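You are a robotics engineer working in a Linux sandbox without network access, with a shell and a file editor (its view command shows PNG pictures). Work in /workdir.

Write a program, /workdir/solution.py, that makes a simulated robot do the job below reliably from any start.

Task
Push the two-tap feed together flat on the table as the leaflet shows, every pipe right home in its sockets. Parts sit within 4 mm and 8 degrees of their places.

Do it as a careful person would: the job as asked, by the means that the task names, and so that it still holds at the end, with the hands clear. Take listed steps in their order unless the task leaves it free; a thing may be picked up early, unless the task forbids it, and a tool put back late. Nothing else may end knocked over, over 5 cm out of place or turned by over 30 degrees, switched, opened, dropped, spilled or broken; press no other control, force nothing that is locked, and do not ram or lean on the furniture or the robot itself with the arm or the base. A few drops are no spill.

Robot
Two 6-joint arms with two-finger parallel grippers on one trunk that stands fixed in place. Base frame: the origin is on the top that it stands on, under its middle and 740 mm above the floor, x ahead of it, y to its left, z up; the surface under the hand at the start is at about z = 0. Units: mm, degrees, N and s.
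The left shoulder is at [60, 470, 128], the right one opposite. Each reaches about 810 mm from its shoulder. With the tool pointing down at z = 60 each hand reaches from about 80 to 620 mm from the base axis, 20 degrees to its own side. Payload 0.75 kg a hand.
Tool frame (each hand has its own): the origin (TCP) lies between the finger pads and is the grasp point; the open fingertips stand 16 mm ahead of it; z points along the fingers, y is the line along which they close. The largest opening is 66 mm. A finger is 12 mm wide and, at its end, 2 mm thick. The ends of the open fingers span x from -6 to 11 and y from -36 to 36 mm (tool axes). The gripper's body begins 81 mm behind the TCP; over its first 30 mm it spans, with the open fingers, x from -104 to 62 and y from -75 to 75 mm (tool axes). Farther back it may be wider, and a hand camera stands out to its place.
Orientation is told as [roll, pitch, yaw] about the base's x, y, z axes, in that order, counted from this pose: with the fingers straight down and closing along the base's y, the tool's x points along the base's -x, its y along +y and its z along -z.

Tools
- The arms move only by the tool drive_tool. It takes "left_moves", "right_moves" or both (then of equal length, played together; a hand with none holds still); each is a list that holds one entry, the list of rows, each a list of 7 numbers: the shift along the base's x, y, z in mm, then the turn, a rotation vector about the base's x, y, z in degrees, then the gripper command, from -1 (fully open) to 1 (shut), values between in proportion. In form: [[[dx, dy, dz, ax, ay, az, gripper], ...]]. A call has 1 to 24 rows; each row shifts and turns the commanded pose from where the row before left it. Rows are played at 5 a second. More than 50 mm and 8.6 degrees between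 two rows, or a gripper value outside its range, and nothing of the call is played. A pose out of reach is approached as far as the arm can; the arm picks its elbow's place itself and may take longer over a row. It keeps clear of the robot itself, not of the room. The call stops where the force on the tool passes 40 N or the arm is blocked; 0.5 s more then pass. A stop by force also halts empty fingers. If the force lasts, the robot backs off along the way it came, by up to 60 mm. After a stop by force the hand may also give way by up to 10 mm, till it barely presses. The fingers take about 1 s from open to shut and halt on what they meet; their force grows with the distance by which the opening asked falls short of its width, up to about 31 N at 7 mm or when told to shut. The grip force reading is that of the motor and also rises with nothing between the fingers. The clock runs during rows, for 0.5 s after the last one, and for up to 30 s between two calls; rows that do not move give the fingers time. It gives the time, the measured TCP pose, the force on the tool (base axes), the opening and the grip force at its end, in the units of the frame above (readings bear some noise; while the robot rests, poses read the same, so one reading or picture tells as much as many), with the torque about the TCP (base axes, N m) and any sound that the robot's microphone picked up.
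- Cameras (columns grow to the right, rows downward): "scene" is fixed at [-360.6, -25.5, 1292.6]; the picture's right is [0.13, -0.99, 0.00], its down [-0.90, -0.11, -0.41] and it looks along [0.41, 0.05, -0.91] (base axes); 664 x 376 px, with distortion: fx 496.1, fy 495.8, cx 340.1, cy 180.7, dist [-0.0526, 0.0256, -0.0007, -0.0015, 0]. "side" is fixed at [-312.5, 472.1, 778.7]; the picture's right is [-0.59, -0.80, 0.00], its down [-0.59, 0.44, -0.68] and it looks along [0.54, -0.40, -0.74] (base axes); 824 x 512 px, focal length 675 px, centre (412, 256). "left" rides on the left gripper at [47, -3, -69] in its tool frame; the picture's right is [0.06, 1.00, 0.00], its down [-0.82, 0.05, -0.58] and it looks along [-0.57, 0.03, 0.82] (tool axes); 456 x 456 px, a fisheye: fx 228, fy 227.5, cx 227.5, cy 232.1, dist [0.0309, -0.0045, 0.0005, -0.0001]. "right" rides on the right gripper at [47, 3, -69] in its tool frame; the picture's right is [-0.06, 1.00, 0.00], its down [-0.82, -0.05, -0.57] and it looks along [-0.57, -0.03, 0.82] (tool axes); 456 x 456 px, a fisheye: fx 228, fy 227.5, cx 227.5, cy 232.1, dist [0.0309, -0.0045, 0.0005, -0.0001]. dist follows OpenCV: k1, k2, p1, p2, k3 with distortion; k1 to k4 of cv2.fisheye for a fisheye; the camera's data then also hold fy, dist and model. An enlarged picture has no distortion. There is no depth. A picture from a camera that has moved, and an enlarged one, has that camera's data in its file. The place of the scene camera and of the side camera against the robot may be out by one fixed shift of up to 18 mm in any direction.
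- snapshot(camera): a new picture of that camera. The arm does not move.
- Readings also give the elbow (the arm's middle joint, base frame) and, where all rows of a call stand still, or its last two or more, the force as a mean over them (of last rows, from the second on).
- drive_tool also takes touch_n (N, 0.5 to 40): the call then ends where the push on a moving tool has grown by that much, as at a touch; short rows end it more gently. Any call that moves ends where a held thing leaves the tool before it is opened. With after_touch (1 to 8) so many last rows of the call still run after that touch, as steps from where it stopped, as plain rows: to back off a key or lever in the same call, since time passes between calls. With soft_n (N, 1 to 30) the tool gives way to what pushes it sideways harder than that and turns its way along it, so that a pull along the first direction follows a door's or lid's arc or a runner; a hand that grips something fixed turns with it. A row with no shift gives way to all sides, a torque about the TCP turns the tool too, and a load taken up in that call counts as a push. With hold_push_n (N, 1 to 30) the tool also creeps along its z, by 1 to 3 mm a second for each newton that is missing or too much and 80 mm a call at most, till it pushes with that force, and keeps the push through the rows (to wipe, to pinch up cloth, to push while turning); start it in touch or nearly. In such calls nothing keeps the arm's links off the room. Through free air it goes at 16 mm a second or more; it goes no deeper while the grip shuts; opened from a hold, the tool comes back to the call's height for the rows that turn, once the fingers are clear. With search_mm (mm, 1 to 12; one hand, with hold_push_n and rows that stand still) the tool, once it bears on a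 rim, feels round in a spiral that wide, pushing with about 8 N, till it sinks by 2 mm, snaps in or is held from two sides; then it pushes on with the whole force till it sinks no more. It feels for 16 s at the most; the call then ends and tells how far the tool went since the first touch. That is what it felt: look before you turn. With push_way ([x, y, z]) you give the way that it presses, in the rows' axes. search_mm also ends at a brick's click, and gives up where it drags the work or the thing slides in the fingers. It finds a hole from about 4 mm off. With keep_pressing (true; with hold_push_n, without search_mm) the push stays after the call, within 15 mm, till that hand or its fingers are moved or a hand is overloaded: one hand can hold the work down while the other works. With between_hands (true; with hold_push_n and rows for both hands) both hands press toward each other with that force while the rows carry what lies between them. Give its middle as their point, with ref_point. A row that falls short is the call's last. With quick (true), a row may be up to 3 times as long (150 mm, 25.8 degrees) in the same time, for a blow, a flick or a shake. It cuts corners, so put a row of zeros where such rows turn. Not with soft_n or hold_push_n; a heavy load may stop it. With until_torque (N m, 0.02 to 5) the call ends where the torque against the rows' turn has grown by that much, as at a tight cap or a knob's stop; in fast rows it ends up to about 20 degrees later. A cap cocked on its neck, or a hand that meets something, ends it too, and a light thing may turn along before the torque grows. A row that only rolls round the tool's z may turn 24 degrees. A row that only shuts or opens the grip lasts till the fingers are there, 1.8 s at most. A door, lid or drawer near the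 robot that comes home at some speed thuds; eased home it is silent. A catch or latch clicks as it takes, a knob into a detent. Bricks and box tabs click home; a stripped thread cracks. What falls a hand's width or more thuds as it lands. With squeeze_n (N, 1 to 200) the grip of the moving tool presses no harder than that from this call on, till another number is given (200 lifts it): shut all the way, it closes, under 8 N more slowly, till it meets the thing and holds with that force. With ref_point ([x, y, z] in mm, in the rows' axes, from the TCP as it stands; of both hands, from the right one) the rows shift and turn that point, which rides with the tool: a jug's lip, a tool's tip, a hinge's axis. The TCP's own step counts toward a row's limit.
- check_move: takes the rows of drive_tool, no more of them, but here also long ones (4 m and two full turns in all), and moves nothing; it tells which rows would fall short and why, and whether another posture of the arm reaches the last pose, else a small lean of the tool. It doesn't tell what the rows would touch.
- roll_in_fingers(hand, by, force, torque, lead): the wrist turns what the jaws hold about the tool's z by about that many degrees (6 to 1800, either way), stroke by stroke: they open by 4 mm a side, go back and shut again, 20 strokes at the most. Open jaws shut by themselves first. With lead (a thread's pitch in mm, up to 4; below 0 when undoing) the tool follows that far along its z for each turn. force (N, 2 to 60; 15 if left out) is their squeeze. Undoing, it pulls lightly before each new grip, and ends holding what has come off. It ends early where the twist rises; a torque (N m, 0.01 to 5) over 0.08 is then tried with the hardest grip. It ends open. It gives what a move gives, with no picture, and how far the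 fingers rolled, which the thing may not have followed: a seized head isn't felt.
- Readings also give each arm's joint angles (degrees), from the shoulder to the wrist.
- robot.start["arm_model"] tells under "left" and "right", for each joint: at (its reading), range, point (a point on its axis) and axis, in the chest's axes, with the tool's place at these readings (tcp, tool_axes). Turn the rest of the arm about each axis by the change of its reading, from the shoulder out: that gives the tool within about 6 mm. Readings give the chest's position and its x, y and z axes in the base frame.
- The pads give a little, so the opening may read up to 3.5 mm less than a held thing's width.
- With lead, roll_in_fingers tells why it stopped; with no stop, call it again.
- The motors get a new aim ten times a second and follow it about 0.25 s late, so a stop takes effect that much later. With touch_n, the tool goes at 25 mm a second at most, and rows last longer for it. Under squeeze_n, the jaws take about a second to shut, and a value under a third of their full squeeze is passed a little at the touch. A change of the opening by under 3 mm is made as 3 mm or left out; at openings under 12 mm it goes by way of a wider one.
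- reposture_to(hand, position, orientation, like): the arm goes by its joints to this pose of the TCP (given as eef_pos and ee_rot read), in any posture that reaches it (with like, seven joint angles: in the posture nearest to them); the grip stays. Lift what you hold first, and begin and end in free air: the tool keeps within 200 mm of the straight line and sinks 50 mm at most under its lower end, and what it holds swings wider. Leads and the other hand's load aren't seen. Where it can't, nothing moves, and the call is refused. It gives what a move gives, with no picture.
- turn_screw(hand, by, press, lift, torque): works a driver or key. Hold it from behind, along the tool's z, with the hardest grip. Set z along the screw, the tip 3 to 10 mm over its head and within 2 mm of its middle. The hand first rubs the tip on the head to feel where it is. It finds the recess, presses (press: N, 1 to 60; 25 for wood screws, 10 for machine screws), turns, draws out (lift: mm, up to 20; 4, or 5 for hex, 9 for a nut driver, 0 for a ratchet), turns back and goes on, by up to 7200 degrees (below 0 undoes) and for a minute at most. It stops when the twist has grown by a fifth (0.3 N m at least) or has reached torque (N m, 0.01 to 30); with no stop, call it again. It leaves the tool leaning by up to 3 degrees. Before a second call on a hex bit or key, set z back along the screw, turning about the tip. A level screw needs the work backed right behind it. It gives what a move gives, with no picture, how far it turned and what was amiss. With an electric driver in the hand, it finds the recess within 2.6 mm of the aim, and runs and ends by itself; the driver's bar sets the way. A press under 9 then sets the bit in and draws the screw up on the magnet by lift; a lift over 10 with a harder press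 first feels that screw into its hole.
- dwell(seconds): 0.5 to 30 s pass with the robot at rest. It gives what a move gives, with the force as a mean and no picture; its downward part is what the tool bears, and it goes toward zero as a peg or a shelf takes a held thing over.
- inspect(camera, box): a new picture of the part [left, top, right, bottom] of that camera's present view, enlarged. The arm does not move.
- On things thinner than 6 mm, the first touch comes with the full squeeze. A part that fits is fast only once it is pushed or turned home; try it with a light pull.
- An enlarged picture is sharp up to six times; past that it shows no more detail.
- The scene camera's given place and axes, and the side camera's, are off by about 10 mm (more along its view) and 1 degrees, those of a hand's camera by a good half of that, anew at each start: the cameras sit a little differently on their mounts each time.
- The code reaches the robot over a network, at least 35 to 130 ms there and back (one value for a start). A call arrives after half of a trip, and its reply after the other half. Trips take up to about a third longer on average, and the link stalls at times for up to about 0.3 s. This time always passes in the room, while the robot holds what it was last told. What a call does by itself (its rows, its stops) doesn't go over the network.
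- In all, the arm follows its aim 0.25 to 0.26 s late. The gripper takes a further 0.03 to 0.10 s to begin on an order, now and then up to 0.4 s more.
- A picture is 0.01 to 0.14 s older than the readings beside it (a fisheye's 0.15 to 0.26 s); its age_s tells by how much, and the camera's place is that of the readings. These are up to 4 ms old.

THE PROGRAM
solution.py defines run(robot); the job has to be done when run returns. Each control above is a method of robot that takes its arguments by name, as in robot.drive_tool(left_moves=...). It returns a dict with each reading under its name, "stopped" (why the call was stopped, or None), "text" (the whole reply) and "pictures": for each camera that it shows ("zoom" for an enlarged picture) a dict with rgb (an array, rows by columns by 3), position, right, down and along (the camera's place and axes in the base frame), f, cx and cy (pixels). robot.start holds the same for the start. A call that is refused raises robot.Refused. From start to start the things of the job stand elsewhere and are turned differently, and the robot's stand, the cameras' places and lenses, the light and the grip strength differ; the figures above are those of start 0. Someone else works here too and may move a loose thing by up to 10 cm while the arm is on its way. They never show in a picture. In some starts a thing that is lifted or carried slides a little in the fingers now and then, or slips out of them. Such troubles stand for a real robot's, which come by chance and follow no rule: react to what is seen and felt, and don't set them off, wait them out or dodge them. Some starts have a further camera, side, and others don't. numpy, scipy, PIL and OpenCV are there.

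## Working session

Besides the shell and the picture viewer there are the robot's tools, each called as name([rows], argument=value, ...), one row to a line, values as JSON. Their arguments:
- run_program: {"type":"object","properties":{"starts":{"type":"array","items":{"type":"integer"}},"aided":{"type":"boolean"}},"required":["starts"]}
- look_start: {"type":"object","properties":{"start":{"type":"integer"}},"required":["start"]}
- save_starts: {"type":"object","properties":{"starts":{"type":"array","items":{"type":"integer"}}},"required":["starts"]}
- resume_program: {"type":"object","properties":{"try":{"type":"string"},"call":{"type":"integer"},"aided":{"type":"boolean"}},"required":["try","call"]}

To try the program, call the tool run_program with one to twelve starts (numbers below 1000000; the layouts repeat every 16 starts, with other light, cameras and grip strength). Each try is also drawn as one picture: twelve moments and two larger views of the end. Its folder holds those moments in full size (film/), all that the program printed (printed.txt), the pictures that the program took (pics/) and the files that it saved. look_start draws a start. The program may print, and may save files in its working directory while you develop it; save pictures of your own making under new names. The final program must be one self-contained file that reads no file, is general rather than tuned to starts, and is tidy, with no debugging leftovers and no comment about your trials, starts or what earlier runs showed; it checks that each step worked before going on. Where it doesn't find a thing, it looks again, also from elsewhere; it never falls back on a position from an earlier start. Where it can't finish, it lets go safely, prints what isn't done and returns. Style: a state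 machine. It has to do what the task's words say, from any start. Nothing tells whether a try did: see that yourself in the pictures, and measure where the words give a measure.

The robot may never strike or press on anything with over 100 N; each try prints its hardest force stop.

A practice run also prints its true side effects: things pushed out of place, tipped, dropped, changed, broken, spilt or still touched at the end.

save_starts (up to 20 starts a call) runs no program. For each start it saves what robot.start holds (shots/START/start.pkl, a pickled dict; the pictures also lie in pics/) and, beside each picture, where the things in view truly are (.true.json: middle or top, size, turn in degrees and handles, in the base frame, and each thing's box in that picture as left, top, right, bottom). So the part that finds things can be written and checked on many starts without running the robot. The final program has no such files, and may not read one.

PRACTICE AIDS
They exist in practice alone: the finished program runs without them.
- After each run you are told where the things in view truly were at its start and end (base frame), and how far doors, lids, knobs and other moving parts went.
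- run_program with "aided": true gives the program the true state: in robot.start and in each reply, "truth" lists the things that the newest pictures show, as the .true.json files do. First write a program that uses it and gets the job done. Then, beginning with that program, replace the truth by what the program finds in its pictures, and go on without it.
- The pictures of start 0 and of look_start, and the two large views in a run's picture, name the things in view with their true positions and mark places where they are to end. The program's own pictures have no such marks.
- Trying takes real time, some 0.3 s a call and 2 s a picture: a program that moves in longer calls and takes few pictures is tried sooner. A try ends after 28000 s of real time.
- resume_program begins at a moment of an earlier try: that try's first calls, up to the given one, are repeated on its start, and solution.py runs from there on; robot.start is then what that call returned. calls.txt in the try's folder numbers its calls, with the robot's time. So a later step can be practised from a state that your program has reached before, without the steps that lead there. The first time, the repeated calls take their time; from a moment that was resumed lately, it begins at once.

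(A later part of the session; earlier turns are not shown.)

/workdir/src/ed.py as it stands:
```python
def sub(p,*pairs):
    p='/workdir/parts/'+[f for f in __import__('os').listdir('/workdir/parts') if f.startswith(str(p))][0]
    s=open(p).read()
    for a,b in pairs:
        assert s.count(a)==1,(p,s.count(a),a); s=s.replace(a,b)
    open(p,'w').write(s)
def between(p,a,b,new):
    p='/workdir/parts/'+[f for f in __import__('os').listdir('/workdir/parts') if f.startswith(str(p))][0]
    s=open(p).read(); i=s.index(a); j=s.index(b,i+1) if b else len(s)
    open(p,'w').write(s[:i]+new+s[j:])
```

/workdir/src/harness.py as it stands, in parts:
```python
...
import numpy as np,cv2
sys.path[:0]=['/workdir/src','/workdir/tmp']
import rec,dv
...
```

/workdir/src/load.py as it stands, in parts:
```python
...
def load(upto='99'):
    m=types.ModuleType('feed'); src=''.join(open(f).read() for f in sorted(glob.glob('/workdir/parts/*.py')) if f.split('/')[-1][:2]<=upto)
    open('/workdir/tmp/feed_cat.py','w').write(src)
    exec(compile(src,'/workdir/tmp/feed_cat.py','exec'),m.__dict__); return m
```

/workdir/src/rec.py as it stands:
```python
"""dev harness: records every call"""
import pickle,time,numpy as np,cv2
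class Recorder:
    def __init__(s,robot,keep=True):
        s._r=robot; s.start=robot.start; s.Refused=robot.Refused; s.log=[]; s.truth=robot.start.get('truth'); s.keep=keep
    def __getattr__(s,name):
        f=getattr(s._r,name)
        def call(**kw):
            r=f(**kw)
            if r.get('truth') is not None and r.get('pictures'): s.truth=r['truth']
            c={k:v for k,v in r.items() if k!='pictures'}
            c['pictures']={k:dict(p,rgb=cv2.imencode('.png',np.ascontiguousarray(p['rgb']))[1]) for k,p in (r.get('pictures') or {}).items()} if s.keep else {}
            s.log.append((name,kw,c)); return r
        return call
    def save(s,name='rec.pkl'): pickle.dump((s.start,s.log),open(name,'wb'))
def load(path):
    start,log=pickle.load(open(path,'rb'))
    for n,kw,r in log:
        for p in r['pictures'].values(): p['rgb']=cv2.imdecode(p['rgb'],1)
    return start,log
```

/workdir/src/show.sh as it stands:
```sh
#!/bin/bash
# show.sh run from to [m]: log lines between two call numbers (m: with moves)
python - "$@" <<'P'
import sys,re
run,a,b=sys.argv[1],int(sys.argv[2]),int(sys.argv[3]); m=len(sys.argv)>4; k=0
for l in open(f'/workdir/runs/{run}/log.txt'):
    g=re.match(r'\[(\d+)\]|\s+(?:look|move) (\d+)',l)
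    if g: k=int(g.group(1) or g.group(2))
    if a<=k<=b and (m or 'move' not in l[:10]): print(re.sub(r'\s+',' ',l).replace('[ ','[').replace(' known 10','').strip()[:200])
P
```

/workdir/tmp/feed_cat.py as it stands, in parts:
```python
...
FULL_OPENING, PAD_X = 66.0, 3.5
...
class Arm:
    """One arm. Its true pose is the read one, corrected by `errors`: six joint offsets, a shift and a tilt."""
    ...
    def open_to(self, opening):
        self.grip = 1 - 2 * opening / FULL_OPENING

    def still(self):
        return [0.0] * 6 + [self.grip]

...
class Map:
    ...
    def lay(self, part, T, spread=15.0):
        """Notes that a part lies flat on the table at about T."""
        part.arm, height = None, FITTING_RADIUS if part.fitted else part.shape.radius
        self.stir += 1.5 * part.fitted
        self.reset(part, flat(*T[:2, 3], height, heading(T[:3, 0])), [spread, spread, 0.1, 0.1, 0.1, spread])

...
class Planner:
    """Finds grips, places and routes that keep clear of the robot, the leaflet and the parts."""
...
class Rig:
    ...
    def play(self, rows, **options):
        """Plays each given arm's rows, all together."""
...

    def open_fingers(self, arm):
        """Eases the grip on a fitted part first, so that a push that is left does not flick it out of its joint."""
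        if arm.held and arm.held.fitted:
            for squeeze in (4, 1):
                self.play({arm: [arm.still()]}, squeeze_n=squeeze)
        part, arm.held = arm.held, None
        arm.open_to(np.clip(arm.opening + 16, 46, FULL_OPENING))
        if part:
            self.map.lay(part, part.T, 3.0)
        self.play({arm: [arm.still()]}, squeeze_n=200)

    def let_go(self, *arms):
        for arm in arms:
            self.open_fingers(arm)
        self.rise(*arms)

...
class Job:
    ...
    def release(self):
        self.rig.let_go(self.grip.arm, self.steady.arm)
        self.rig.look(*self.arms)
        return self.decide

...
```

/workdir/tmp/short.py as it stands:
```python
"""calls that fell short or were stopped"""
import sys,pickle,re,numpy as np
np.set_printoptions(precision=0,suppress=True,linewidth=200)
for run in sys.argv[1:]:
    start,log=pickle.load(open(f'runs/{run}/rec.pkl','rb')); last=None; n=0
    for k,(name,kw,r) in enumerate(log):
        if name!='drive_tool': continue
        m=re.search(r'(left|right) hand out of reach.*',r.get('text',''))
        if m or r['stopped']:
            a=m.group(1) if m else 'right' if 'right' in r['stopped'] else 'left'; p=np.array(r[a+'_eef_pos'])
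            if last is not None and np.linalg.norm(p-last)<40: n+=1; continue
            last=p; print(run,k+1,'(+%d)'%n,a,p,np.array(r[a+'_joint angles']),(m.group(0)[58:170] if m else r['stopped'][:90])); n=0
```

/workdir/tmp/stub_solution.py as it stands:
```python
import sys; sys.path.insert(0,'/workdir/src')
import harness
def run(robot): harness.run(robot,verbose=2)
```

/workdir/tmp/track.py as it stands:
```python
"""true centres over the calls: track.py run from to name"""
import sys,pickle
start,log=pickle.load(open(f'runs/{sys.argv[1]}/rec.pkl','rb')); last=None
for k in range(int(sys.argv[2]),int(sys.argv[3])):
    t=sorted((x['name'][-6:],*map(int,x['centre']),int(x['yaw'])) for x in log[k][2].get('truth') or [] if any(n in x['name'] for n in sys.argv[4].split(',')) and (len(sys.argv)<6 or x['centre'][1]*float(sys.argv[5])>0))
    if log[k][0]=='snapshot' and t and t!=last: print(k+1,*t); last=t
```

```bash
cd /workdir && python - <<'P'
import pickle,numpy as np
start,log=pickle.load(open('runs/020_start0/rec.pkl','rb'))
print('start R',start['right_eef_pos'],start['right_ee_rot'],start['right_contact_force'],start['right_grip_width'],' L',start['left_eef_pos'],start['left_contact_force'])
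for k in range(653,662):
    n,a,r=log[k][:3]
    print(k,n,{x:(y if 'moves' not in x else np.round(np.sum(y[0],0),1).tolist()) for x,y in a.items()})
    if 'right_eef_pos' in r: print('    R',r['right_eef_pos'],r['right_ee_rot'],r['right_contact_force'],r['right_grip_width'],r['right_grip_force'],' L',r['left_eef_pos'],r['left_contact_force'],r['left_grip_width'],r['left_grip_force'])
    t=[(x['name'][-6:],x['centre']) for x in r.get('truth') or [] if x['centre'][1]<-100 and x['centre'][0]<200]
    print('    ',t)
P
src/show.sh 018_start0 600 654 m
```

```text
start R [88.9, -146.4, 25.7] [0.3, 23.8, 178.4] [0.2, 1.4, -0.9] 31.4  L [169.4, -101.5, 23.0] [-0.3, 0.2, -2.5]
653 drive_tool {'squeeze_n': 4, 'right_moves': [0.0, 0.0, 0.0, 0.0, 0.0, 0.0, 1.0]}
    R [89.0, -146.4, 25.8] [0.3, 23.8, 178.5] [-0.3, 2.4, -1.6] 31.9 4.5  L [169.5, -101.5, 23.1] [-0.5, 2.0, -2.4] 31.0 31.7
     [(' elbow', [159.0, -120.0, 21.0]), ('t pipe', [121.0, -136.0, 21.0]), ('socket', [86.0, -137.0, 21.0])]
654 drive_tool {'squeeze_n': 1, 'right_moves': [0.0, 0.0, 0.0, 0.0, 0.0, 0.0, 1.0]}
    R [89.0, -146.5, 25.8] [0.3, 23.8, 178.5] [-0.1, 1.9, -0.8] 31.9 2.7  L [169.6, -101.6, 23.3] [-0.9, 0.9, -2.3] 31.0 31.1
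     [(' elbow', [159.0, -120.0, 21.0]), ('t pipe', [121.0, -136.0, 21.0]), ('socket', [86.0, -137.0, 21.0])]
655 drive_tool {'squeeze_n': 200, 'right_moves': [0.0, 0.0, 0.0, 0.0, 0.0, 0.0, -0.5]}
    R [89.0, -146.5, 25.8] [0.3, 23.8, 178.5] [0.3, 2.0, -0.8] 48.0 0.2  L [171.0, -101.1, 23.5] [0.2, -1.5, -3.1] 31.0 31.5
     [(' elbow', [160.0, -120.0, 21.0]), ('t pipe', [123.0, -136.0, 20.0]), ('socket', [74.0, -137.0, 18.0])]
656 drive_tool {'squeeze_n': 4, 'left_moves': [0.0, 0.0, 0.0, 0.0, 0.0, 0.0, 1.0]}
    R [89.0, -146.5, 25.9] [0.3, 23.8, 178.5] [-0.9, 0.9, -1.0] 48.0 0.0  L [170.9, -102.2, 23.9] [0.9, -5.3, -1.7] 31.7 5.5
     [(' elbow', [160.0, -121.0, 22.0]), ('t pipe', [123.0, -138.0, 21.0]), ('socket', [74.0, -138.0, 18.0])]
657 drive_tool {'squeeze_n': 1, 'left_moves': [0.0, 0.0, 0.0, 0.0, 0.0, 0.0, 1.0]}
    R [89.0, -146.6, 25.9] [0.3, 23.8, 178.5] [0.4, 1.6, -1.3] 48.0 0.1  L [170.7, -101.8, 23.4] [0.7, -6.6, -0.9] 31.7 3.0
     [(' elbow', [160.0, -121.0, 21.0]), ('t pipe', [123.0, -137.0, 21.0]), ('socket', [74.0, -138.0, 18.0])]
658 drive_tool {'squeeze_n': 200, 'left_moves': [0.0, 0.0, 0.0, 0.0, 0.0, 0.0, -0.4]}
    R [89.0, -146.6, 26.0] [0.3, 23.8, 178.5] [-0.9, 1.6, -1.3] 48.0 0.1  L [170.5, -101.8, 23.5] [0.2, -2.7, -1.4] 47.8 0.0
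     [(' elbow', [160.0, -121.0, 16.0]), ('t pipe', [123.0, -137.0, 16.0]), ('socket', [75.0, -138.0, 16.0])]
659 drive_tool {'right_moves': [-25.9, -0.6, 59.2, 0.1, -0.1, 0.0, -3.6], 'left_moves': [0.2, 28.9, 58.1, -0.3, -0.2, 0.5, -3.6]}
    R [63.2, -146.4, 85.2] [0.2, 23.9, 178.2] [0.4, 2.1, 0.2] 48.0 0.1  L [170.7, -74.1, 84.2] [-0.1, -0.8, -1.2] 47.8 0.1
     [(' elbow', [160.0, -121.0, 16.0]), ('t pipe', [123.0, -137.0, 16.0]), ('socket', [75.0, -138.0, 16.0])]
660 snapshot {'camera': 'left'}
     [(' elbow', [160.0, -121.0, 16.0]), ('t pipe', [123.0, -137.0, 16.0]), ('socket', [75.0, -138.0, 16.0])]
661 snapshot {'camera': 'right'}
     [(' elbow', [160.0, -121.0, 16.0]), ('t pipe', [123.0, -137.0, 16.0]), ('socket', [75.0, -138.0, 16.0])]
look 603 l+r seen 69/0.57 depth 26.5 off [0. 0.3 -0.5] turn [-0. -0.3 -0. ] z 18.1 par 18/0.67
[603] RELEASE left socket socket left (876s)
look 608 l+r seen 136/0.75 err [0.8 -2.5 -0. ]
[608] DECIDE left socket socket left (883s) tee [167.5 -2.5] -90.0 le 0.9(-0.9,-0.4,-0.0) re 1.4(1.4,0.8,0.3) rsp 0.0(1.6,0.8,0.2) ls 0.8(-1.9,-1.2,-1.1)
[608] FETCH right socket socket right (883s)
move 611 l n=3 miss [1.5 1.1 2.7 1.7 -0.2 0.6] F [1.6 -0.6 1.7]
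move 612 r n=1 miss [2.1 6.4 9.8 4.1 -1.5 -1.3] F [-1.4 -1.8 0.6]
look 613 r seen 78/0.91 err [1.6 -3.3 0. ]
move 614 r n=1 miss [-3.3 -3.2 -1.4 -0.4 0.3 0.3] F [-0.6 -0.1 -1.4]
move 615 r n=1 miss [0.8 0.7 -0.3 -0.1 0.1 0.4] F [1.5 2.8 -1.2]
move 616 r n=1 miss [-0.4 -2.5 0.9 -0.1 -0.2 -0.5] F [-0.3 -0.5 -0.8]
move 617 r n=1 miss [-0.1 -0.2 -1. -0.4 0. 0.2] F [-0.5 -0.2 -2.1]
move 621 r n=3 miss [-3.4 -4.2 -10.8 -4. 0.4 0.8] F [-0.8 1.4 -1.1]
look 622 r seen 56/0.95 depth -43.4 off [-0.1 -2.1 48.7] turn [-0. 0. 0.1] z 15.7 par 40/0.78
[622] HOLD right socket socket right (906s)
move 623 l n=3 miss [2.6 4.2 -7.1 1.4 0.3 0.5] F [-1.8 5.7 -0.7]
look 624 l seen 25/0.56 depth -43.1 off [-0.2 -2.9 48.5] turn [-0. -0.1 0.3] z 15.7 par 42/0.89
move 625 l n=1 miss [0.5 0.1 0.1 0. 0.1 -0.1] F [-0.7 2.4 -0.7]
move 626 l n=1 miss [-0.3 -1.1 0.3 -0.2 -0.3 0.1] F [0.4 -2.2 -0.1]
look 629 r+l seen 56/0.95 depth -43.3 off [-0.2 -1.7 49.5] turn [-0. 0.2 0.2] z 15.2 par 78/0.80
move 630 l n=1 miss [-0.7 0.3 -3. 0.5 0.4 0.1] F [1. -1.6 -0.2]
move 631 l n=1 miss [0.4 0.2 -1.5 -0. -0.2 -0.1] F [0.9 -3.5 -0.3]
move 632 l n=1 miss [-0. 0.5 -0.2 0.2 0.2 -0. ] F [0.5 -5. -2.3]
look 634 r+l seen 57/0.97 depth -43.7 off [-0.2 -2.7 46.9] turn [-0. 0.2 0.1] z 17.9 par 75/0.77
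move 635 r n=1 miss [-1.4 -1.2 0.8 -0.1 0.6 0.4] F [0.6 -1.6 -1.3]
[635] LINE_UP right socket socket right (937s)
look 637 r+l seen 67/0.72 depth -13.1 off [0. -0.6 0.2] turn [-0. 0.7 0.3] z 18.3 par 77/0.79
move 638 r n=1 miss [-0.7 0.6 0. 0. 0.2 0.2] F [1.1 0.2 -1.8]
look 640 r+l seen 65/0.71 depth -4.7 off [-0. 1.3 -0. ] turn [-0. 0.3 0.3] z 18.4 par 68/0.82
[640] ENTER right socket socket right (946s)
move 641 r n=1 miss [-0.3 1.1 0.5 0.3 -0.2 -0.2] F [-0.1 1.6 -2. ]
look 644 r+l seen 56/0.53 depth 4.9 off [-0. 0.2 0.1] turn [0. -0.1 -0. ] z 19.1 par 40/0.73
[644] PUSH right socket socket right (958s)
move 645 r n=1 miss [-0.9 0.2 -0.1 -0.3 -0.2 0.3] F [-0.4 2.8 -1.2]
look 649 r+l seen 78/0.66 depth 25.1 off [-0. 0.3 0. ] turn [-0. 0.2 -0.5] z 19.8 par 22/0.79
look 653 r+l seen 89/0.74 depth 27.5 off [-0. 0.7 0.1] turn [-0. 0.2 0. ] z 20.6 par 15/0.62
[653] RELEASE right socket socket right (983s)
```

```bash
cd /workdir && python - <<'P'
import sys; sys.path.insert(0,'src')
from ed import *
between(80,'    def open_fingers(self, arm):','    def let_go','''    def open_fingers(self, arm):
        part, arm.held = arm.held, None
        arm.open_to(np.clip(arm.opening + 16, 46, FULL_OPENING))
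        if part:
            self.map.lay(part, part.T, 3.0)
        self.play({arm: [arm.still()]})

''')
sub(90,('self.rig.let_go(self.grip.arm, self.steady.arm)','self.rig.let_go(self.steady.arm, self.grip.arm)'))
P
cat > solution.py <<'P'
import sys; sys.path.insert(0,'/workdir/src')
import harness
def patch(F,R):
    F.Arm.band=F.DEAD_BAND; F.Arm.way=F.Arm.turned=F.np.zeros(6); F.Planner.shunned=[]
def run(robot): harness.run(robot,verbose=2,resume=('/workdir/runs/018_start0',653),patch=patch,stop=lambda j,n:n=='decide')
P
```

```text
(no output)
```

resume_program(try="018_start0", call=653, aided=true)

```text
start 0: the program ran to its end; ended at 999 s after 13 calls; force stops 0; side effects: none; picture: runs/021_start0/film.png
truly, at the start (base frame, mm): feed tee middle [64.0, 223.0, 16.0], turned -48.0 degrees; long pipe middle [350.0, 149.0, 13.0], turned -107.0 degrees; feed elbow middle [363.0, 329.0, 16.0], turned -63.0 degrees; short pipe middle [262.0, -229.0, 13.0], turned -74.0 degrees; brass-ended socket middle [248.0, -142.0, 16.0], turned -98.0 degrees; long pipe middle [233.0, 259.0, 13.0], turned -115.0 degrees; feed elbow middle [299.0, 60.0, 16.0], turned 11.0 degrees; short pipe middle [363.0, -237.0, 13.0], turned -126.0 degrees; brass-ended socket middle [107.0, -290.0, 16.0], turned -109.0 degrees; short pipe middle [164.0, -86.0, 13.0], turned -172.0 degrees; folding rule middle [538.0, 420.0, 17.0], turned -78.0 degrees; two-tap feed leaflet middle [535.0, 70.0, 133.0], turned -91.0 degrees
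truly, at the end (base frame, mm): feed tee middle [185.0, 2.0, 16.0], turned -87.0 degrees; long pipe middle [172.0, -67.0, 16.0], turned -178.0 degrees; feed elbow middle [150.0, 122.0, 16.0], turned -179.0 degrees; short pipe middle [262.0, -229.0, 13.0], turned -74.0 degrees; brass-ended socket middle [76.0, 138.0, 16.0], turned 89.0 degrees; long pipe middle [167.0, 70.0, 16.0], turned 2.0 degrees; feed elbow middle [159.0, -120.0, 16.0], turned 92.0 degrees; short pipe middle [121.0, -136.0, 16.0], turned 92.0 degrees; brass-ended socket middle [86.0, -137.0, 16.0], turned 92.0 degrees; short pipe middle [112.0, 137.0, 16.0], turned -12.0 degrees; folding rule middle [538.0, 420.0, 17.0], turned -78.0 degrees; duct tape middle [538.0, -550.0, 24.0], turned -90.0 degrees; two-tap feed leaflet middle [535.0, 70.0, 133.0], turned -91.0 degrees
Not done: the branch pipe is not fitted
END 16s calls 664 setbacks 15 nudges 0 known 10 tee [171.8  -1.1] -87.4  le 1.7(-1.7,0.7,-0.8) re 0.2(0.2,-1.4,-0.8) ls 2.2(-3.9,-1.5,-1.3) rs 0.5(-1.3,-1.9,-1.3)
TRUE tee-frame max 236.3 best-fit max 202.4 z (16.0, 13.0) | lp(-0.8,1.1) lp(0.2,-1.1) el(-1.2,2.3) el(-0.0,-1.3) sp(-2.6,2.7) sp(-1.5,-2.6) sp(234.7,27.3) so(-5.5,2.3) so(-2.4,-2.1)
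```

```bash
cd /workdir && cp tmp/stub_solution.py solution.py
```

```text
(no output)
```

run_program(starts=[1,9,5,8], aided=true)

```text
start 1: the program ran to its end; ended at 1418 s after 856 calls; force stops 0; side effects: none; picture: runs/022_start1/film.png
truly, at the start (base frame, mm): feed tee middle [159.0, 35.0, 16.0], turned 117.0 degrees; long pipe middle [121.0, -206.0, 13.0], turned 109.0 degrees; feed elbow middle [131.0, -328.0, 16.0], turned -133.0 degrees; short pipe middle [21.0, 207.0, 13.0], turned 58.0 degrees; brass-ended socket middle [115.0, 140.0, 16.0], turned 110.0 degrees; long pipe middle [4.0, -323.0, 13.0], turned 112.0 degrees; feed elbow middle [60.0, -102.0, 16.0], turned 175.0 degrees; short pipe middle [113.0, 318.0, 13.0], turned 71.0 degrees; brass-ended socket middle [239.0, 246.0, 16.0], turned 101.0 degrees; short pipe middle [240.0, 112.0, 13.0], turned 24.0 degrees
truly, at the end (base frame, mm): feed tee middle [232.0, -17.0, 16.0], turned -97.0 degrees; long pipe middle [227.0, 53.0, 16.0], turned 171.0 degrees; feed elbow middle [188.0, -133.0, 16.0], turned 83.0 degrees; short pipe middle [271.0, -22.0, 16.0], turned 83.0 degrees; brass-ended socket middle [114.0, -138.0, 16.0], turned 82.0 degrees; long pipe middle [209.0, -83.0, 16.0], turned 174.0 degrees; feed elbow middle [219.0, 108.0, 16.0], turned 172.0 degrees; short pipe middle [184.0, 128.0, 16.0], turned -97.0 degrees; brass-ended socket middle [149.0, 132.0, 16.0], turned 84.0 degrees; short pipe middle [148.0, -143.0, 16.0], turned 41.0 degrees
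Setback: a move was cut short: right hand out of reach, approached as far as the arm can
Setback: a move was cut short: right hand out of reach, approached as far as the arm can
Setback: a move was cut short: right hand out of reach, approached as far as the arm can
Setback: the left short pipe does not go home
The feed is together.
END 1566s calls 852 setbacks 4 nudges 0 known 10 tee [217.8 -15. ] -96.9  le 1.1(-1.1,1.7,-0.6) re 0.4(0.4,1.3,0.3) ls -0.3(-1.6,1.9,-0.3) rs -0.6(-0.2,2.0,-0.6) bp 1.4(0.2,1.4,-0.4)
TRUE tee-frame max 3.9 best-fit max 1.8 z (16.0, 16.0) | lp(-0.9,2.0) lp(0.3,0.7) el(-2.0,2.9) el(-0.0,1.5) sp(-2.1,3.2) sp(-0.7,0.5) sp(0.2,1.8) so(-1.8,3.5) so(-1.5,1.6)

start 9: the program ran to its end; ended at 953 s after 556 calls; force stops 0; side effects: none; picture: runs/022_start9/film.png
truly, at the start (base frame, mm): feed tee middle [346.0, 1.0, 16.0], turned -58.0 degrees; long pipe middle [277.0, 143.0, 13.0], turned -74.0 degrees; feed elbow middle [28.0, 268.0, 16.0], turned 7.0 degrees; short pipe middle [154.0, -254.0, 13.0], turned -98.0 degrees; brass-ended socket middle [3.0, -122.0, 16.0], turned -55.0 degrees; long pipe middle [266.0, 222.0, 13.0], turned -76.0 degrees; feed elbow middle [218.0, 7.0, 16.0], turned -154.0 degrees; short pipe middle [338.0, -209.0, 13.0], turned -71.0 degrees; brass-ended socket middle [63.0, -317.0, 16.0], turned -94.0 degrees; short pipe middle [122.0, -151.0, 13.0], turned -167.0 degrees; two-tap feed leaflet middle [530.0, -1.0, 133.0], turned -90.0 degrees; folding rule middle [538.0, 420.0, 17.0], turned -78.0 degrees
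truly, at the end (base frame, mm): feed tee middle [181.0, 9.0, 16.0], turned -92.0 degrees; long pipe middle [163.0, -59.0, 16.0], turned 178.0 degrees; feed elbow middle [154.0, 134.0, 16.0], turned 178.0 degrees; short pipe middle [106.0, -126.0, 16.0], turned 87.0 degrees; brass-ended socket middle [81.0, 152.0, 16.0], turned 88.0 degrees; long pipe middle [168.0, 79.0, 16.0], turned 178.0 degrees; feed elbow middle [145.0, -112.0, 16.0], turned 88.0 degrees; short pipe middle [117.0, 151.0, 16.0], turned -93.0 degrees; brass-ended socket middle [63.0, -317.0, 16.0], turned -94.0 degrees; short pipe middle [40.0, -238.0, 13.0], turned 42.0 degrees; folding rule middle [538.0, 420.0, 17.0], turned -78.0 degrees; duct tape middle [538.0, -550.0, 24.0], turned -90.0 degrees
Setback: the right socket cannot be taken where it lies
Setback: the right socket cannot be taken where it lies
Setback: the right socket cannot be taken where it lies
Setback: the right socket cannot be taken where it lies
...
Setback: the right socket cannot be taken where it lies
Not done: the right socket is not fitted; the branch pipe is not fitted
END 894s calls 552 setbacks 31 nudges 0 known 10 tee [164.1   7. ] -91.8  le 3.6(-3.6,0.1,-0.1) re 1.4(1.4,-1.1,-0.8) rsp 0.4(0.4,-1.5,-1.0) ls 0.1(-4.2,0.0,-0.1)
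TRUE tee-frame max 303.7 best-fit max 254.3 z (16.0, 13.0) | lp(-1.5,0.1) lp(0.6,-0.1) el(-3.5,-0.3) el(1.7,-0.8) sp(-3.7,-0.4) sp(1.5,-1.7) sp(251.8,-169.8) so(-3.4,-0.9) so(193.9,-2.6)

start 5: the program ran to its end; ended at 1344 s after 787 calls; force stops 0; side effects: none; picture: runs/022_start5/film.png
truly, at the start (base frame, mm): feed tee middle [280.0, -262.0, 16.0], turned -104.0 degrees; long pipe middle [115.0, -279.0, 13.0], turned 83.0 degrees; feed elbow middle [231.0, -140.0, 16.0], turned -119.0 degrees; short pipe middle [167.0, 46.0, 13.0], turned 122.0 degrees; brass-ended socket middle [160.0, 117.0, 16.0], turned 86.0 degrees; long pipe middle [-8.0, -291.0, 13.0], turned 91.0 degrees; feed elbow middle [80.0, -195.0, 16.0], turned 146.0 degrees; short pipe middle [-39.0, 224.0, 13.0], turned 100.0 degrees; brass-ended socket middle [180.0, 225.0, 16.0], turned 121.0 degrees; short pipe middle [306.0, 141.0, 13.0], turned 23.0 degrees
truly, at the end (base frame, mm): feed tee middle [248.0, -6.0, 16.0], turned -85.0 degrees; long pipe middle [227.0, 61.0, 16.0], turned -176.0 degrees; feed elbow middle [227.0, -129.0, 16.0], turned 95.0 degrees; short pipe middle [190.0, -147.0, 16.0], turned 94.0 degrees; brass-ended socket middle [135.0, 123.0, 16.0], turned 94.0 degrees; long pipe middle [238.0, -75.0, 16.0], turned 5.0 degrees; feed elbow middle [208.0, 113.0, 16.0], turned -176.0 degrees; short pipe middle [170.0, 126.0, 16.0], turned -85.0 degrees; brass-ended socket middle [154.0, -150.0, 16.0], turned 94.0 degrees; short pipe middle [287.0, -3.0, 16.0], turned -175.0 degrees
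The feed is together.
END 1342s calls 783 setbacks 0 nudges 4 known 10 tee [234.7  -7.9] -85.3  le 1.5(-1.5,1.0,-0.6) re 0.0(0.0,0.1,0.1) ls -0.5(-2.2,1.6,-0.7) rs -0.2(-0.1,0.3,-0.2) bp 1.5(0.1,1.5,0.0)
TRUE tee-frame max 3.6 best-fit max 1.3 z (16.0, 16.0) | lp(-0.6,0.4) lp(-0.1,-0.5) el(-1.5,1.5) el(0.2,-0.6) sp(-2.3,2.3) sp(-0.6,-1.6) sp(0.4,1.6) so(-2.4,2.7) so(-0.7,-2.2)

start 8: the program ran to its end; ended at 1250 s after 750 calls; force stops 0; side effects: none; picture: runs/022_start8/film.png
truly, at the start (base frame, mm): feed tee middle [131.0, -14.0, 16.0], turned 142.0 degrees; long pipe middle [11.0, -218.0, 13.0], turned 83.0 degrees; feed elbow middle [148.0, -207.0, 16.0], turned -45.0 degrees; short pipe middle [-85.0, 117.0, 13.0], turned 109.0 degrees; brass-ended socket middle [10.0, 115.0, 16.0], turned 51.0 degrees; long pipe middle [46.0, -304.0, 13.0], turned 95.0 degrees; feed elbow middle [253.0, -286.0, 16.0], turned 169.0 degrees; short pipe middle [12.0, 325.0, 13.0], turned 103.0 degrees; brass-ended socket middle [147.0, 145.0, 16.0], turned 84.0 degrees; short pipe middle [227.0, 104.0, 13.0], turned 62.0 degrees
truly, at the end (base frame, mm): feed tee middle [162.0, -3.0, 16.0], turned -87.0 degrees; long pipe middle [144.0, 64.0, 16.0], turned -178.0 degrees; feed elbow middle [126.0, 116.0, 16.0], turned -178.0 degrees; short pipe middle [201.0, -2.0, 16.0], turned 92.0 degrees; brass-ended socket middle [65.0, -142.0, 16.0], turned 90.0 degrees; long pipe middle [150.0, -72.0, 16.0], turned -177.0 degrees; feed elbow middle [137.0, -125.0, 16.0], turned 92.0 degrees; short pipe middle [88.0, 131.0, 16.0], turned 91.0 degrees; brass-ended socket middle [53.0, 130.0, 16.0], turned 90.0 degrees; short pipe middle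 [100.0, -142.0, 16.0], turned -89.0 degrees
The feed is together.
END 1261s calls 746 setbacks 0 nudges 4 known 10 tee [148.4  -1.4] -87.9  le 0.6(-0.6,0.4,-0.6) re 0.6(0.6,-0.0,-0.5) ls -0.2(-2.3,0.7,-1.4) rs -0.4(-1.1,0.4,-1.5) bp 1.7(0.1,1.7,-0.1)
TRUE tee-frame max 3.3 best-fit max 1.3 z (16.0, 16.0) | lp(0.1,1.0) lp(0.3,-0.1) el(-0.2,1.3) el(0.0,-0.4) sp(-1.7,1.6) sp(-0.4,-0.7) sp(1.0,1.5) so(-2.5,2.1) so(-2.3,-0.1)
```

```bash
cd /workdir; python tmp/short.py 022_start1 022_start9 022_start5 022_start8 | cut -c1-420; grep -n -B6 -A3 Setback runs/022_start1/log.txt | cut -c1-170 | sed 's/  */ /g' | head -70
```

```text
022_start1 166 (+0) right [ -11. -338.   36.] [116. -15.   0. 148.   2.  62.  98.]  row 2 (row 2: the arm would meet the robot's body; short by 11.0 mm and 0.0 degrees)
122-[160] CARRY right long pipe long pipe right (202s) 
123- move 161 l n=1 miss [ -1.8 -11.4 5.5 -2.4 0.7 -2.9] F [0.2 0.2 0.2]
124- move 162 r n=1 miss [-7.2 -2.8 2.8 0.4 3.5 1.3] F [-1. 1.5 -1. ]
125- look 163 r seen 98/0.86 err [ 2.3 -1.8 0. ] known 10
126- move 164 r n=1 miss [ 2.4 -4. 0.2 -0.5 -0.5 0. ] F [ 0.9 0.7 -0.1]
127- move 165 r n=1 miss [-0.1 1. -1.4 -0.2 0.2 0.2] F [-0.6 0. -0.4]
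128:Setback: a move was cut short: right hand out of reach, approached as far as the arm can
129-[166] RECOVER right long pipe long pipe right (208s) 
130-[169] DECIDE right long pipe long pipe right (210s) tee [170.8 -4.7] -89.7 llp 0.8(-0.8,-0.0,0.1)
131-[169] RELAY right long pipe long pipe (210s) 
132-[169] CARRY right long pipe long pipe right (210s) 
133- move 171 r n=1 miss [-2.5 -1.3 1.2 0.5 0.2 0.4] F [-0.2 -0.6 -0.4]
134- look 172 r seen 98/0.88 err [ 2.3 -1.7 0. ] known 10
135- move 173 r n=1 miss [-0.5 -1.4 -0.1 -0.5 -0.3 0. ] F [ 1.1 -1.1 -1.2]
136:Setback: a move was cut short: right hand out of reach, approached as far as the arm can
137-[174] RECOVER right long pipe long pipe right (215s) 
138-[177] DECIDE right long pipe long pipe right (216s) tee [170.7 -4.7] -89.7 llp 0.8(-0.8,-0.0,0.0)
139-[177] RELAY right long pipe long pipe (216s) 
140-[177] CARRY right long pipe long pipe right (217s) 
141- move 179 r n=1 miss [-0.1 -1.2 -1.5 -0.4 -0.6 0.2] F [ 0.6 1.5 -0.6]
142- look 180 r seen 91/0.81 err [ 2.3 -1.7 0. ] known 10
143- move 181 r n=1 miss [-0.5 0.4 1.8 0.2 -0.1 0.2] F [-0.9 0.5 -0.2]
144:Setback: a move was cut short: right hand out of reach, approached as far as the arm can
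145-[182] RECOVER right long pipe long pipe right (221s) 
146-[184] DECIDE right long pipe long pipe right (222s) tee [170.7 -4.7] -89.7 llp 0.8(-0.8,-0.0,0.0)
147-[184] RELAY right long pipe long pipe (222s) 
--
350-[443] PUSH left short pipe short pipe left (616s) 
351- move 444 l n=1 miss [-4.8 1.2 -1.7 0.4 0.2 -0.6] F [-2.6 -1.9 -0.1]
352- look 448 l+r seen 39/0.63 depth 14.1 off [ 0. 0.4 -1.5] turn [0. 0.4 0.6] z 15.8 par 108/0.78 known 10
353- move 449 l n=1 miss [ 0.7 0.4 -0.7 0.3 0.3 0.2] F [-1.2 1.5 -2.4]
354- look 453 l+r seen 31/0.58 depth 19.4 off [ 0. 0.4 -0.9] turn [0. 0.2 0.5] z 15.7 par 103/0.75 known 10
355- look 457 l+r seen 36/0.72 depth 20.9 off [ 0.1 0.4 -1.3] turn [0. 0.3 0.8] z 16.4 par 106/0.76 known 10
356:Setback: the left short pipe does not go home
357-[457] RECOVER left short pipe short pipe left (665s) 
358- move 458 l n=1 miss [ 3.8 1.1 0.4 0.2 -0.2 0. ] F [ 0.8 2.6 -1.5]
359- move 459 l n=1 miss [-0.5 -0.9 0.7 -0.2 -0.2 -0.3] F [0.1 2.4 0. ]
```

```bash
cd /workdir && cat tmp/short.py; python - <<'P'
import pickle,numpy as np,glob
for run in ['022_start1','022_start9']:
  start,log=pickle.load(open(f'runs/{run}/rec.pkl','rb'))
  for k,(n,a,r) in enumerate([l[:3] for l in log]):
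    ks=[x for x in r if 'out of reach' in x]
    if ks or r.get('stopped'):
        print(run,k+1,r['right_eef_pos'],r['right_ee_rot'],r['right_joint angles'],r['right_grip_width'],ks,r[ks[0]] if ks else r['stopped'])
P
src/show.sh 022_start1 425 470 m
```

```text
"""calls that fell short or were stopped"""
import sys,pickle,re,numpy as np
np.set_printoptions(precision=0,suppress=True,linewidth=200)
for run in sys.argv[1:]:
    start,log=pickle.load(open(f'runs/{run}/rec.pkl','rb')); last=None; n=0
    for k,(name,kw,r) in enumerate(log):
        if name!='drive_tool': continue
        m=re.search(r'(left|right) hand out of reach.*',r.get('text',''))
        if m or r['stopped']:
            a=m.group(1) if m else 'right' if 'right' in r['stopped'] else 'left'; p=np.array(r[a+'_eef_pos'])
            if last is not None and np.linalg.norm(p-last)<40: n+=1; continue
            last=p; print(run,k+1,'(+%d)'%n,a,p,np.array(r[a+'_joint angles']),(m.group(0)[58:170] if m else r['stopped'][:90])); n=0
022_start1 166 [-10.9, -338.5, 36.2] [-14.5, -0.8, 17.6] [116.4, -15.2, 0.0, 147.9, 1.7, 61.8, 97.9] 36.0 ['right hand out of reach, approached as far as the arm can'] row 2 (row 2: the arm would meet the robot's body; short by 11.0 mm and 0.0 degrees)
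022_start1 174 [-16.7, -341.5, 29.0] [15.2, 1.1, -162.3] [118.5, -13.2, 0.0, 148.1, 2.0, 60.2, -80.3] 36.0 ['right hand out of reach, approached as far as the arm can'] row 2 (row 2: the arm would meet the robot's body; short by 6.0 mm and 0.0 degrees)
022_start1 182 [-10.8, -337.6, 30.2] [-16.0, 15.2, 13.9] [100.0, -12.2, 0.0, 148.8, 15.4, 61.7, 74.4] 36.0 ['right hand out of reach, approached as far as the arm can'] row 2 (row 2: the arm would meet the robot's body; short by 6.0 mm and 0.0 degrees)
move 425 l n=1 miss [-0.9 -0.6 0.3 -0. -0.3 -0.2] F [0.6 3.1 0.6]
look 428 l+r seen 52/0.73 depth 0.8 off [0. -1. -1.1] turn [-0. 0.3 -0.4] z 15.9 par 108/0.83
move 429 l n=1 miss [1. 0.8 0.4 0.3 -0.2 -0.3] F [0.2 2. 0.1]
move 430 l n=1 miss [-0.6 -0.2 0.2 0.1 0.5 0.2] F [0.3 1.8 0. ]
look 433 l+r seen 53/0.73 depth 0.6 off [0. -0.7 -1.5] turn [0. -0. -0.1] z 15.9 par 110/0.85
move 434 l n=1 miss [-0.5 0.5 -1.8 -0.2 -0.1 0.4] F [0.6 2.2 -1.7]
move 435 l n=1 miss [-0.9 -3.6 0.9 -0.4 0. -0.3] F [-1.2 -2. 0.8]
look 438 l+r seen 52/0.73 depth 1.4 off [0. 0.5 -0. ] turn [-0. -0.6 -0.2] z 16.9 par 109/0.84
move 439 l n=1 miss [0.1 1.5 1. 0.4 -0.3 -0.3] F [-0.7 -0.7 2.1]
move 440 l n=1 miss [0.2 0.2 0.1 -0.3 0. 0.5] F [-2. 2.5 3.6]
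look 443 l+r seen 42/0.66 depth 9.1 off [-0. 0.2 -1.8] turn [-0. 0. -0.1] z 16.1 par 100/0.76
[443] PUSH left short pipe short pipe left (616s)
move 444 l n=1 miss [-4.8 1.2 -1.7 0.4 0.2 -0.6] F [-2.6 -1.9 -0.1]
look 448 l+r seen 39/0.63 depth 14.1 off [0. 0.4 -1.5] turn [0. 0.4 0.6] z 15.8 par 108/0.78
move 449 l n=1 miss [0.7 0.4 -0.7 0.3 0.3 0.2] F [-1.2 1.5 -2.4]
look 453 l+r seen 31/0.58 depth 19.4 off [0. 0.4 -0.9] turn [0. 0.2 0.5] z 15.7 par 103/0.75
look 457 l+r seen 36/0.72 depth 20.9 off [0.1 0.4 -1.3] turn [0. 0.3 0.8] z 16.4 par 106/0.76
Setback: the left short pipe does not go home
[457] RECOVER left short pipe short pipe left (665s)
move 458 l n=1 miss [3.8 1.1 0.4 0.2 -0.2 0. ] F [0.8 2.6 -1.5]
move 459 l n=1 miss [-0.5 -0.9 0.7 -0.2 -0.2 -0.3] F [0.1 2.4 0. ]
[462] LAY_DOWN left short pipe short pipe left (683s)
move 463 r n=3 miss [-1.5 0.7 3.7 0.8 -0.9 0. ] F [-1.1 -0.3 -1.3]
move 465 l n=3 miss [2.8 2.3 0.3 0.3 -2.1 0.8] F [0.3 -0.4 -1.6]
look 466 l seen 46/0.75 err [-1.1 -0.4 0.1]
move 467 l n=1 miss [2.4 0.6 0.1 0.1 -1. 0.4] F [-0.7 -2.8 -2.8]
move 468 l n=1 miss [4.1 -0.1 0.4 -0.3 -0.6 1. ] F [0.9 -2.2 -2.1]
move 469 l n=1 miss [-0.4 0.8 0.4 -0.2 0.2 -0.3] F [0.3 1.6 -0.8]
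```

```bash
cd /workdir && ls runs/019*; cat runs/019*/printed.txt | head -60 | cut -c1-220; ls tmp/*.py src/*.py
```

```text
calls.txt
film
film.png
pics
printed.txt
probe.pkl
solution.py
dict_keys(['stopped', 'text', 'left hand would fall short', 'pictures']) left hand would fall short: row 6, 7, 8, 9, 10, 11, 12, 13, 14, 15, 16, 17, 18, 19, 20, 21, 22, 23 (row 6: the arm would meet the robot's body; sho
dict_keys(['stopped', 'text', 'every row is in reach', 'pictures']) every row is in reach
src/dev.py
src/dv.py
src/ed.py
src/harness.py
src/judge.py
src/kin.py
src/load.py
src/mont.py
src/rec.py
src/replay.py
src/tr.py
src/vis.py
tmp/band.py
tmp/bands.py
tmp/base.py
tmp/body.py
tmp/body2.py
tmp/body3.py
tmp/body4.py
tmp/body5.py
tmp/body6.py
tmp/cart.py
tmp/crop.py
tmp/depths.py
tmp/dims.py
tmp/e1.py
tmp/e2.py
tmp/e3.py
tmp/e4.py
tmp/e5.py
tmp/e6.py
tmp/e7.py
tmp/e8.py
tmp/entries.py
tmp/feed_cat.py
tmp/fing.py
tmp/insp.py
tmp/jl.py
tmp/k2.py
tmp/k3.py
tmp/kfit.py
tmp/kinerr.py
tmp/mock.py
tmp/plan.py
tmp/short.py
tmp/small.py
tmp/sock.py
tmp/sock2.py
tmp/stub_solution.py
tmp/surv.py
tmp/track.py
tmp/truepose.py
tmp/usable.py
tmp/why.py
```

```bash
cd /workdir && cat runs/019*/solution.py; cat tmp/body6.py; cat tmp/usable.py
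```

```text
import sys; sys.path.insert(0,'/workdir/src')
import harness,pickle,re,numpy as np
def run(robot):
    F=harness.program(); rig=F.Rig(robot); rng=np.random.default_rng(1); out=[]
    for arm in rig.arms: rig.rest(arm)
    for arm in rig.arms:
        arm.open_to(52)
    rig.play({a:[a.still()] for a in rig.arms})
    while len(out)<700:
        arm=rig.arms[len(out)%2]; mast=len(out)%7==0
        c=np.zeros(3) if mast else F.shoulder(arm.side)
        p=c+rng.uniform(100,230)*F.toward(arm.side*(rng.uniform(-30,150) if mast else rng.uniform(-150,10))); p[2]=21
        T=F.frame(p,F.tool_axes(rng.uniform(0,360),rng.choice([-15,0,15,25,30])))
        qs=[arm.joints_to(F.above(T,h)) for h in (0,65)]
        if any((np.minimum(q-F.JOINT_RANGE[:,0],F.JOINT_RANGE[:,1]-q)<0).any() for q in qs): continue
        room=F.gaps(arm.balls(qs[0],52),F.FIXED_BALLS).min()
        if not -15<room<60: continue
        away=F.unit((p-c)*[1,1,0]); far=arm.joints_to(F.shifted(T,80*away+60*F.EZ))
        if (np.minimum(far-F.JOINT_RANGE[:,0],F.JOINT_RANGE[:,1]-far)<0).any(): continue
        path=list(np.linspace(arm.joints,far,9))+[arm.joints_to(F.shifted(T,s*(80*away+60*F.EZ))) for s in np.linspace(1,0,16)[1:]]
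        Ts=[F.forward(arm.side,q)[0] for q in path]
        rows=[F.difference(b,a).tolist()+[arm.grip] for a,b in zip(Ts,Ts[1:])]
        try: r=robot.check_move(**{arm.name+'_moves':[rows]})
        except robot.Refused as e: r={'text':'REFUSED '+str(e)}
        out.append((arm.side,np.array(path),r['text']))
        if len(out)<3: print(r.keys(),r['text'][:400])
    pickle.dump(out,open('probe.pkl','wb'))
import sys; sys.path.insert(0,'tmp')
from body import *
g=lambda L:np.array([F.gaps(arms[s].balls(q,52),F.FIXED_BALLS).min() for s,q in L])
print('ok',np.percentile(g(ok),[0,2,10,25,50]),'bad',np.percentile(g(bad),[0,50,90,98,100]))
import sys; sys.path.insert(0,'tmp')
from plan import *
for n in range(16):
    M,T=setup(n); P=F.Planner(M); out=[]
    for p in M.known:
        res=[]
        for a in M.arms:
            ob=P.obstacles(a,[p],at_rest=True); G=F.carrying_grips([a],p.shape)
            ok=[i for i,g in enumerate(G) if P.can_take(g,p.T,ob)]
            res.append((len(ok),len(G),ok[0] if ok else -1))
        if max(r[0]/r[1] for r in res)<0.3: out.append((p.shape.name,p.T[:2,3].round(),round(F.heading(p.T[:3,0])),res))
    print(n,len(M.known),out)
```

```bash
cd /workdir && python tmp/track.py 022_start1 420 460 elbow,'t pipe',tee 1; python - <<'P'
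import pickle,numpy as np
start,log=pickle.load(open('runs/022_start1/rec.pkl','rb'))
for k in range(438,460):
    n,a,r=log[k][:3]
    if 'right_eef_pos' in r: print(k+1,{x[0]:np.round(np.sum(y[0],0),1).tolist()[:3] for x,y in a.items() if 'moves' in x},'L',r['left_eef_pos'],r['left_contact_force'],r['left_grip_width'],' R',r['right_eef_pos'],r['right_ee_rot'],r['right_contact_force'],r['right_grip_width'])
P
```

```text
422 (' elbow', 159, 120, 16, -179) ('t pipe', 2, 221, 13, 88) ('t pipe', 93, 133, 14, 53) ('t pipe', 113, 318, 13, 71)
427 (' elbow', 161, 120, 16, -179) ('t pipe', 2, 221, 13, 88) ('t pipe', 95, 134, 14, 54) ('t pipe', 113, 318, 13, 71)
432 (' elbow', 162, 120, 16, -179) ('t pipe', 2, 221, 13, 88) ('t pipe', 96, 134, 14, 39) ('t pipe', 113, 318, 13, 71)
437 (' elbow', 163, 121, 17, 179) ('t pipe', 2, 221, 13, 88) ('t pipe', 99, 137, 17, 54) ('t pipe', 113, 318, 13, 71)
442 (' elbow', 159, 121, 16, -179) ('t pipe', 2, 221, 13, 88) ('t pipe', 102, 136, 15, 36) ('t pipe', 113, 318, 13, 71)
447 (' elbow', 179, 117, 16, 178) ('t pipe', 2, 221, 13, 88) ('t pipe', 113, 318, 13, 71) ('t pipe', 128, 134, 15, 38)
452 (' elbow', 197, 114, 16, 176) ('t pipe', 2, 221, 13, 88) ('t pipe', 113, 318, 13, 71) ('t pipe', 152, 132, 15, 38)
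456 (' elbow', 210, 112, 17, 175) ('t pipe', 2, 221, 13, 88) ('t pipe', 113, 318, 13, 71) ('t pipe', 166, 131, 16, 38)
439 {'l': [-4.3, 1.0, -3.7]} L [76.0, 141.8, 18.7] [-0.7, -0.7, 2.1] 24.4  R [184.8, 87.5, 15.0] [-2.7, 22.7, -95.1] [-0.1, -0.6, -0.2] 30.9
440 {'l': [-0.1, -1.5, -1.0]} L [76.1, 140.5, 17.8] [-2.0, 2.5, 3.6] 24.4  R [184.9, 87.5, 15.0] [-2.7, 22.7, -94.9] [1.4, -2.4, 0.3] 30.9
441 {'l': [4.7, -1.0, -0.8]} L [81.3, 140.2, 18.0] [-0.7, 3.1, 1.6] 24.4  R [183.1, 87.7, 14.7] [-2.7, 22.7, -94.7] [1.5, -0.4, -0.3] 30.9
444 {'l': [13.9, -0.6, 3.0]} L [89.8, 140.1, 18.3] [-2.6, -1.9, -0.1] 24.4  R [188.5, 86.4, 14.8] [-2.7, 22.6, -95.5] [1.3, -1.4, 0.5] 30.9
445 {'l': [20.5, -0.3, 1.7]} L [105.2, 139.2, 18.6] [-5.4, 2.4, -1.6] 24.4  R [200.7, 83.5, 14.8] [-2.6, 22.6, -96.9] [4.9, -2.1, 0.7] 30.9
446 {'l': [-5.2, -0.3, -1.3], 'r': [20.0, -4.2, 0.1]} L [106.9, 139.6, 18.7] [-1.2, 1.2, -1.0] 24.4  R [201.9, 84.0, 14.9] [-2.5, 22.7, -97.0] [1.0, -0.6, 0.4] 30.9
449 {'l': [9.9, -0.7, 1.3]} L [115.8, 138.8, 19.1] [-1.2, 1.5, -2.4] 24.4  R [208.8, 82.2, 14.5] [-2.4, 22.7, -97.7] [1.4, -0.5, 1.5] 30.9
450 {'l': [17.4, -0.6, 0.4]} L [128.9, 138.2, 18.8] [-5.1, -1.3, -0.3] 24.4  R [218.9, 79.4, 14.8] [-2.3, 22.7, -98.7] [2.8, -1.9, 1.5] 30.9
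451 {'l': [-4.6, 0.2, -0.6], 'r': [18.4, -4.1, 0.0]} L [131.1, 138.3, 19.2] [0.0, -1.1, -2.8] 24.4  R [219.1, 80.2, 15.0] [-2.3, 22.7, -98.6] [-0.9, -4.4, 1.6] 30.9
454 {'l': [17.9, -1.7, 1.5]} L [144.3, 137.1, 19.3] [-2.6, -0.3, -1.8] 24.4  R [230.6, 77.1, 15.2] [-2.2, 22.8, -100.0] [2.0, -4.3, 1.1] 30.9
455 {'l': [-2.5, 0.9, -0.9], 'r': [11.8, -2.3, 0.4]} L [145.5, 137.1, 19.5] [-0.9, -0.5, -0.9] 24.4  R [231.3, 77.7, 15.3] [-2.0, 22.7, -99.8] [-2.2, -8.0, 0.3] 30.9
458 {'l': [-30.8, 0.8, 0.1]} L [117.2, 139.5, 20.1] [0.8, 2.6, -1.5] 24.4  R [227.8, 79.5, 15.9] [-2.0, 22.8, -99.5] [-1.7, -6.2, 0.8] 30.9
459 {'l': [-3.8, -1.3, -0.4]} L [113.0, 137.5, 20.4] [0.1, 2.4, 0.0] 24.4  R [227.9, 79.7, 16.0] [-2.0, 22.8, -99.5] [-1.2, -5.2, -0.2] 30.9
460 {'l': [-27.8, 1.7, 58.1]} L [85.6, 137.8, 76.0] [0.2, -0.3, -2.2] 24.4  R [228.1, 80.0, 16.2] [-2.0, 22.8, -99.6] [-2.5, -4.2, 0.4] 30.9
```

```bash
cd /workdir && ls runs/022_start9/ runs/022_start9/film | head -40; ls shots/9/pics; python - <<'P'
import cv2,glob
a=cv2.imread('shots/9/pics/000_scene.png'); 
import os
b=cv2.imread('shots/9/pics/000_side.png') if os.path.exists('shots/9/pics/000_side.png') else None
a=cv2.resize(a[140:376,380:664],None,fx=3.5,fy=3.5,interpolation=cv2.INTER_CUBIC)
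cv2.imwrite('tmp/v.png',(255*(a/255.)**.6).astype('uint8'))
P
```

```text
runs/022_start9/:
calls.txt
film
film.png
log.txt
ov
pics
points.pkl
printed.txt
rec.pkl
solution.py

runs/022_start9/film:
00_0s.png
01_49s.png
02_81s.png
03_131s.png
04_172s.png
05_245s.png
06_306s.png
07_428s.png
08_532s.png
09_731s.png
10_859s.png
11_953s.png
000_left.json
000_left.png
000_left.true.json
000_right.json
000_right.png
000_right.true.json
000_scene.json
000_scene.png
000_scene.true.json
000_side.json
000_side.png
000_side.true.json
```

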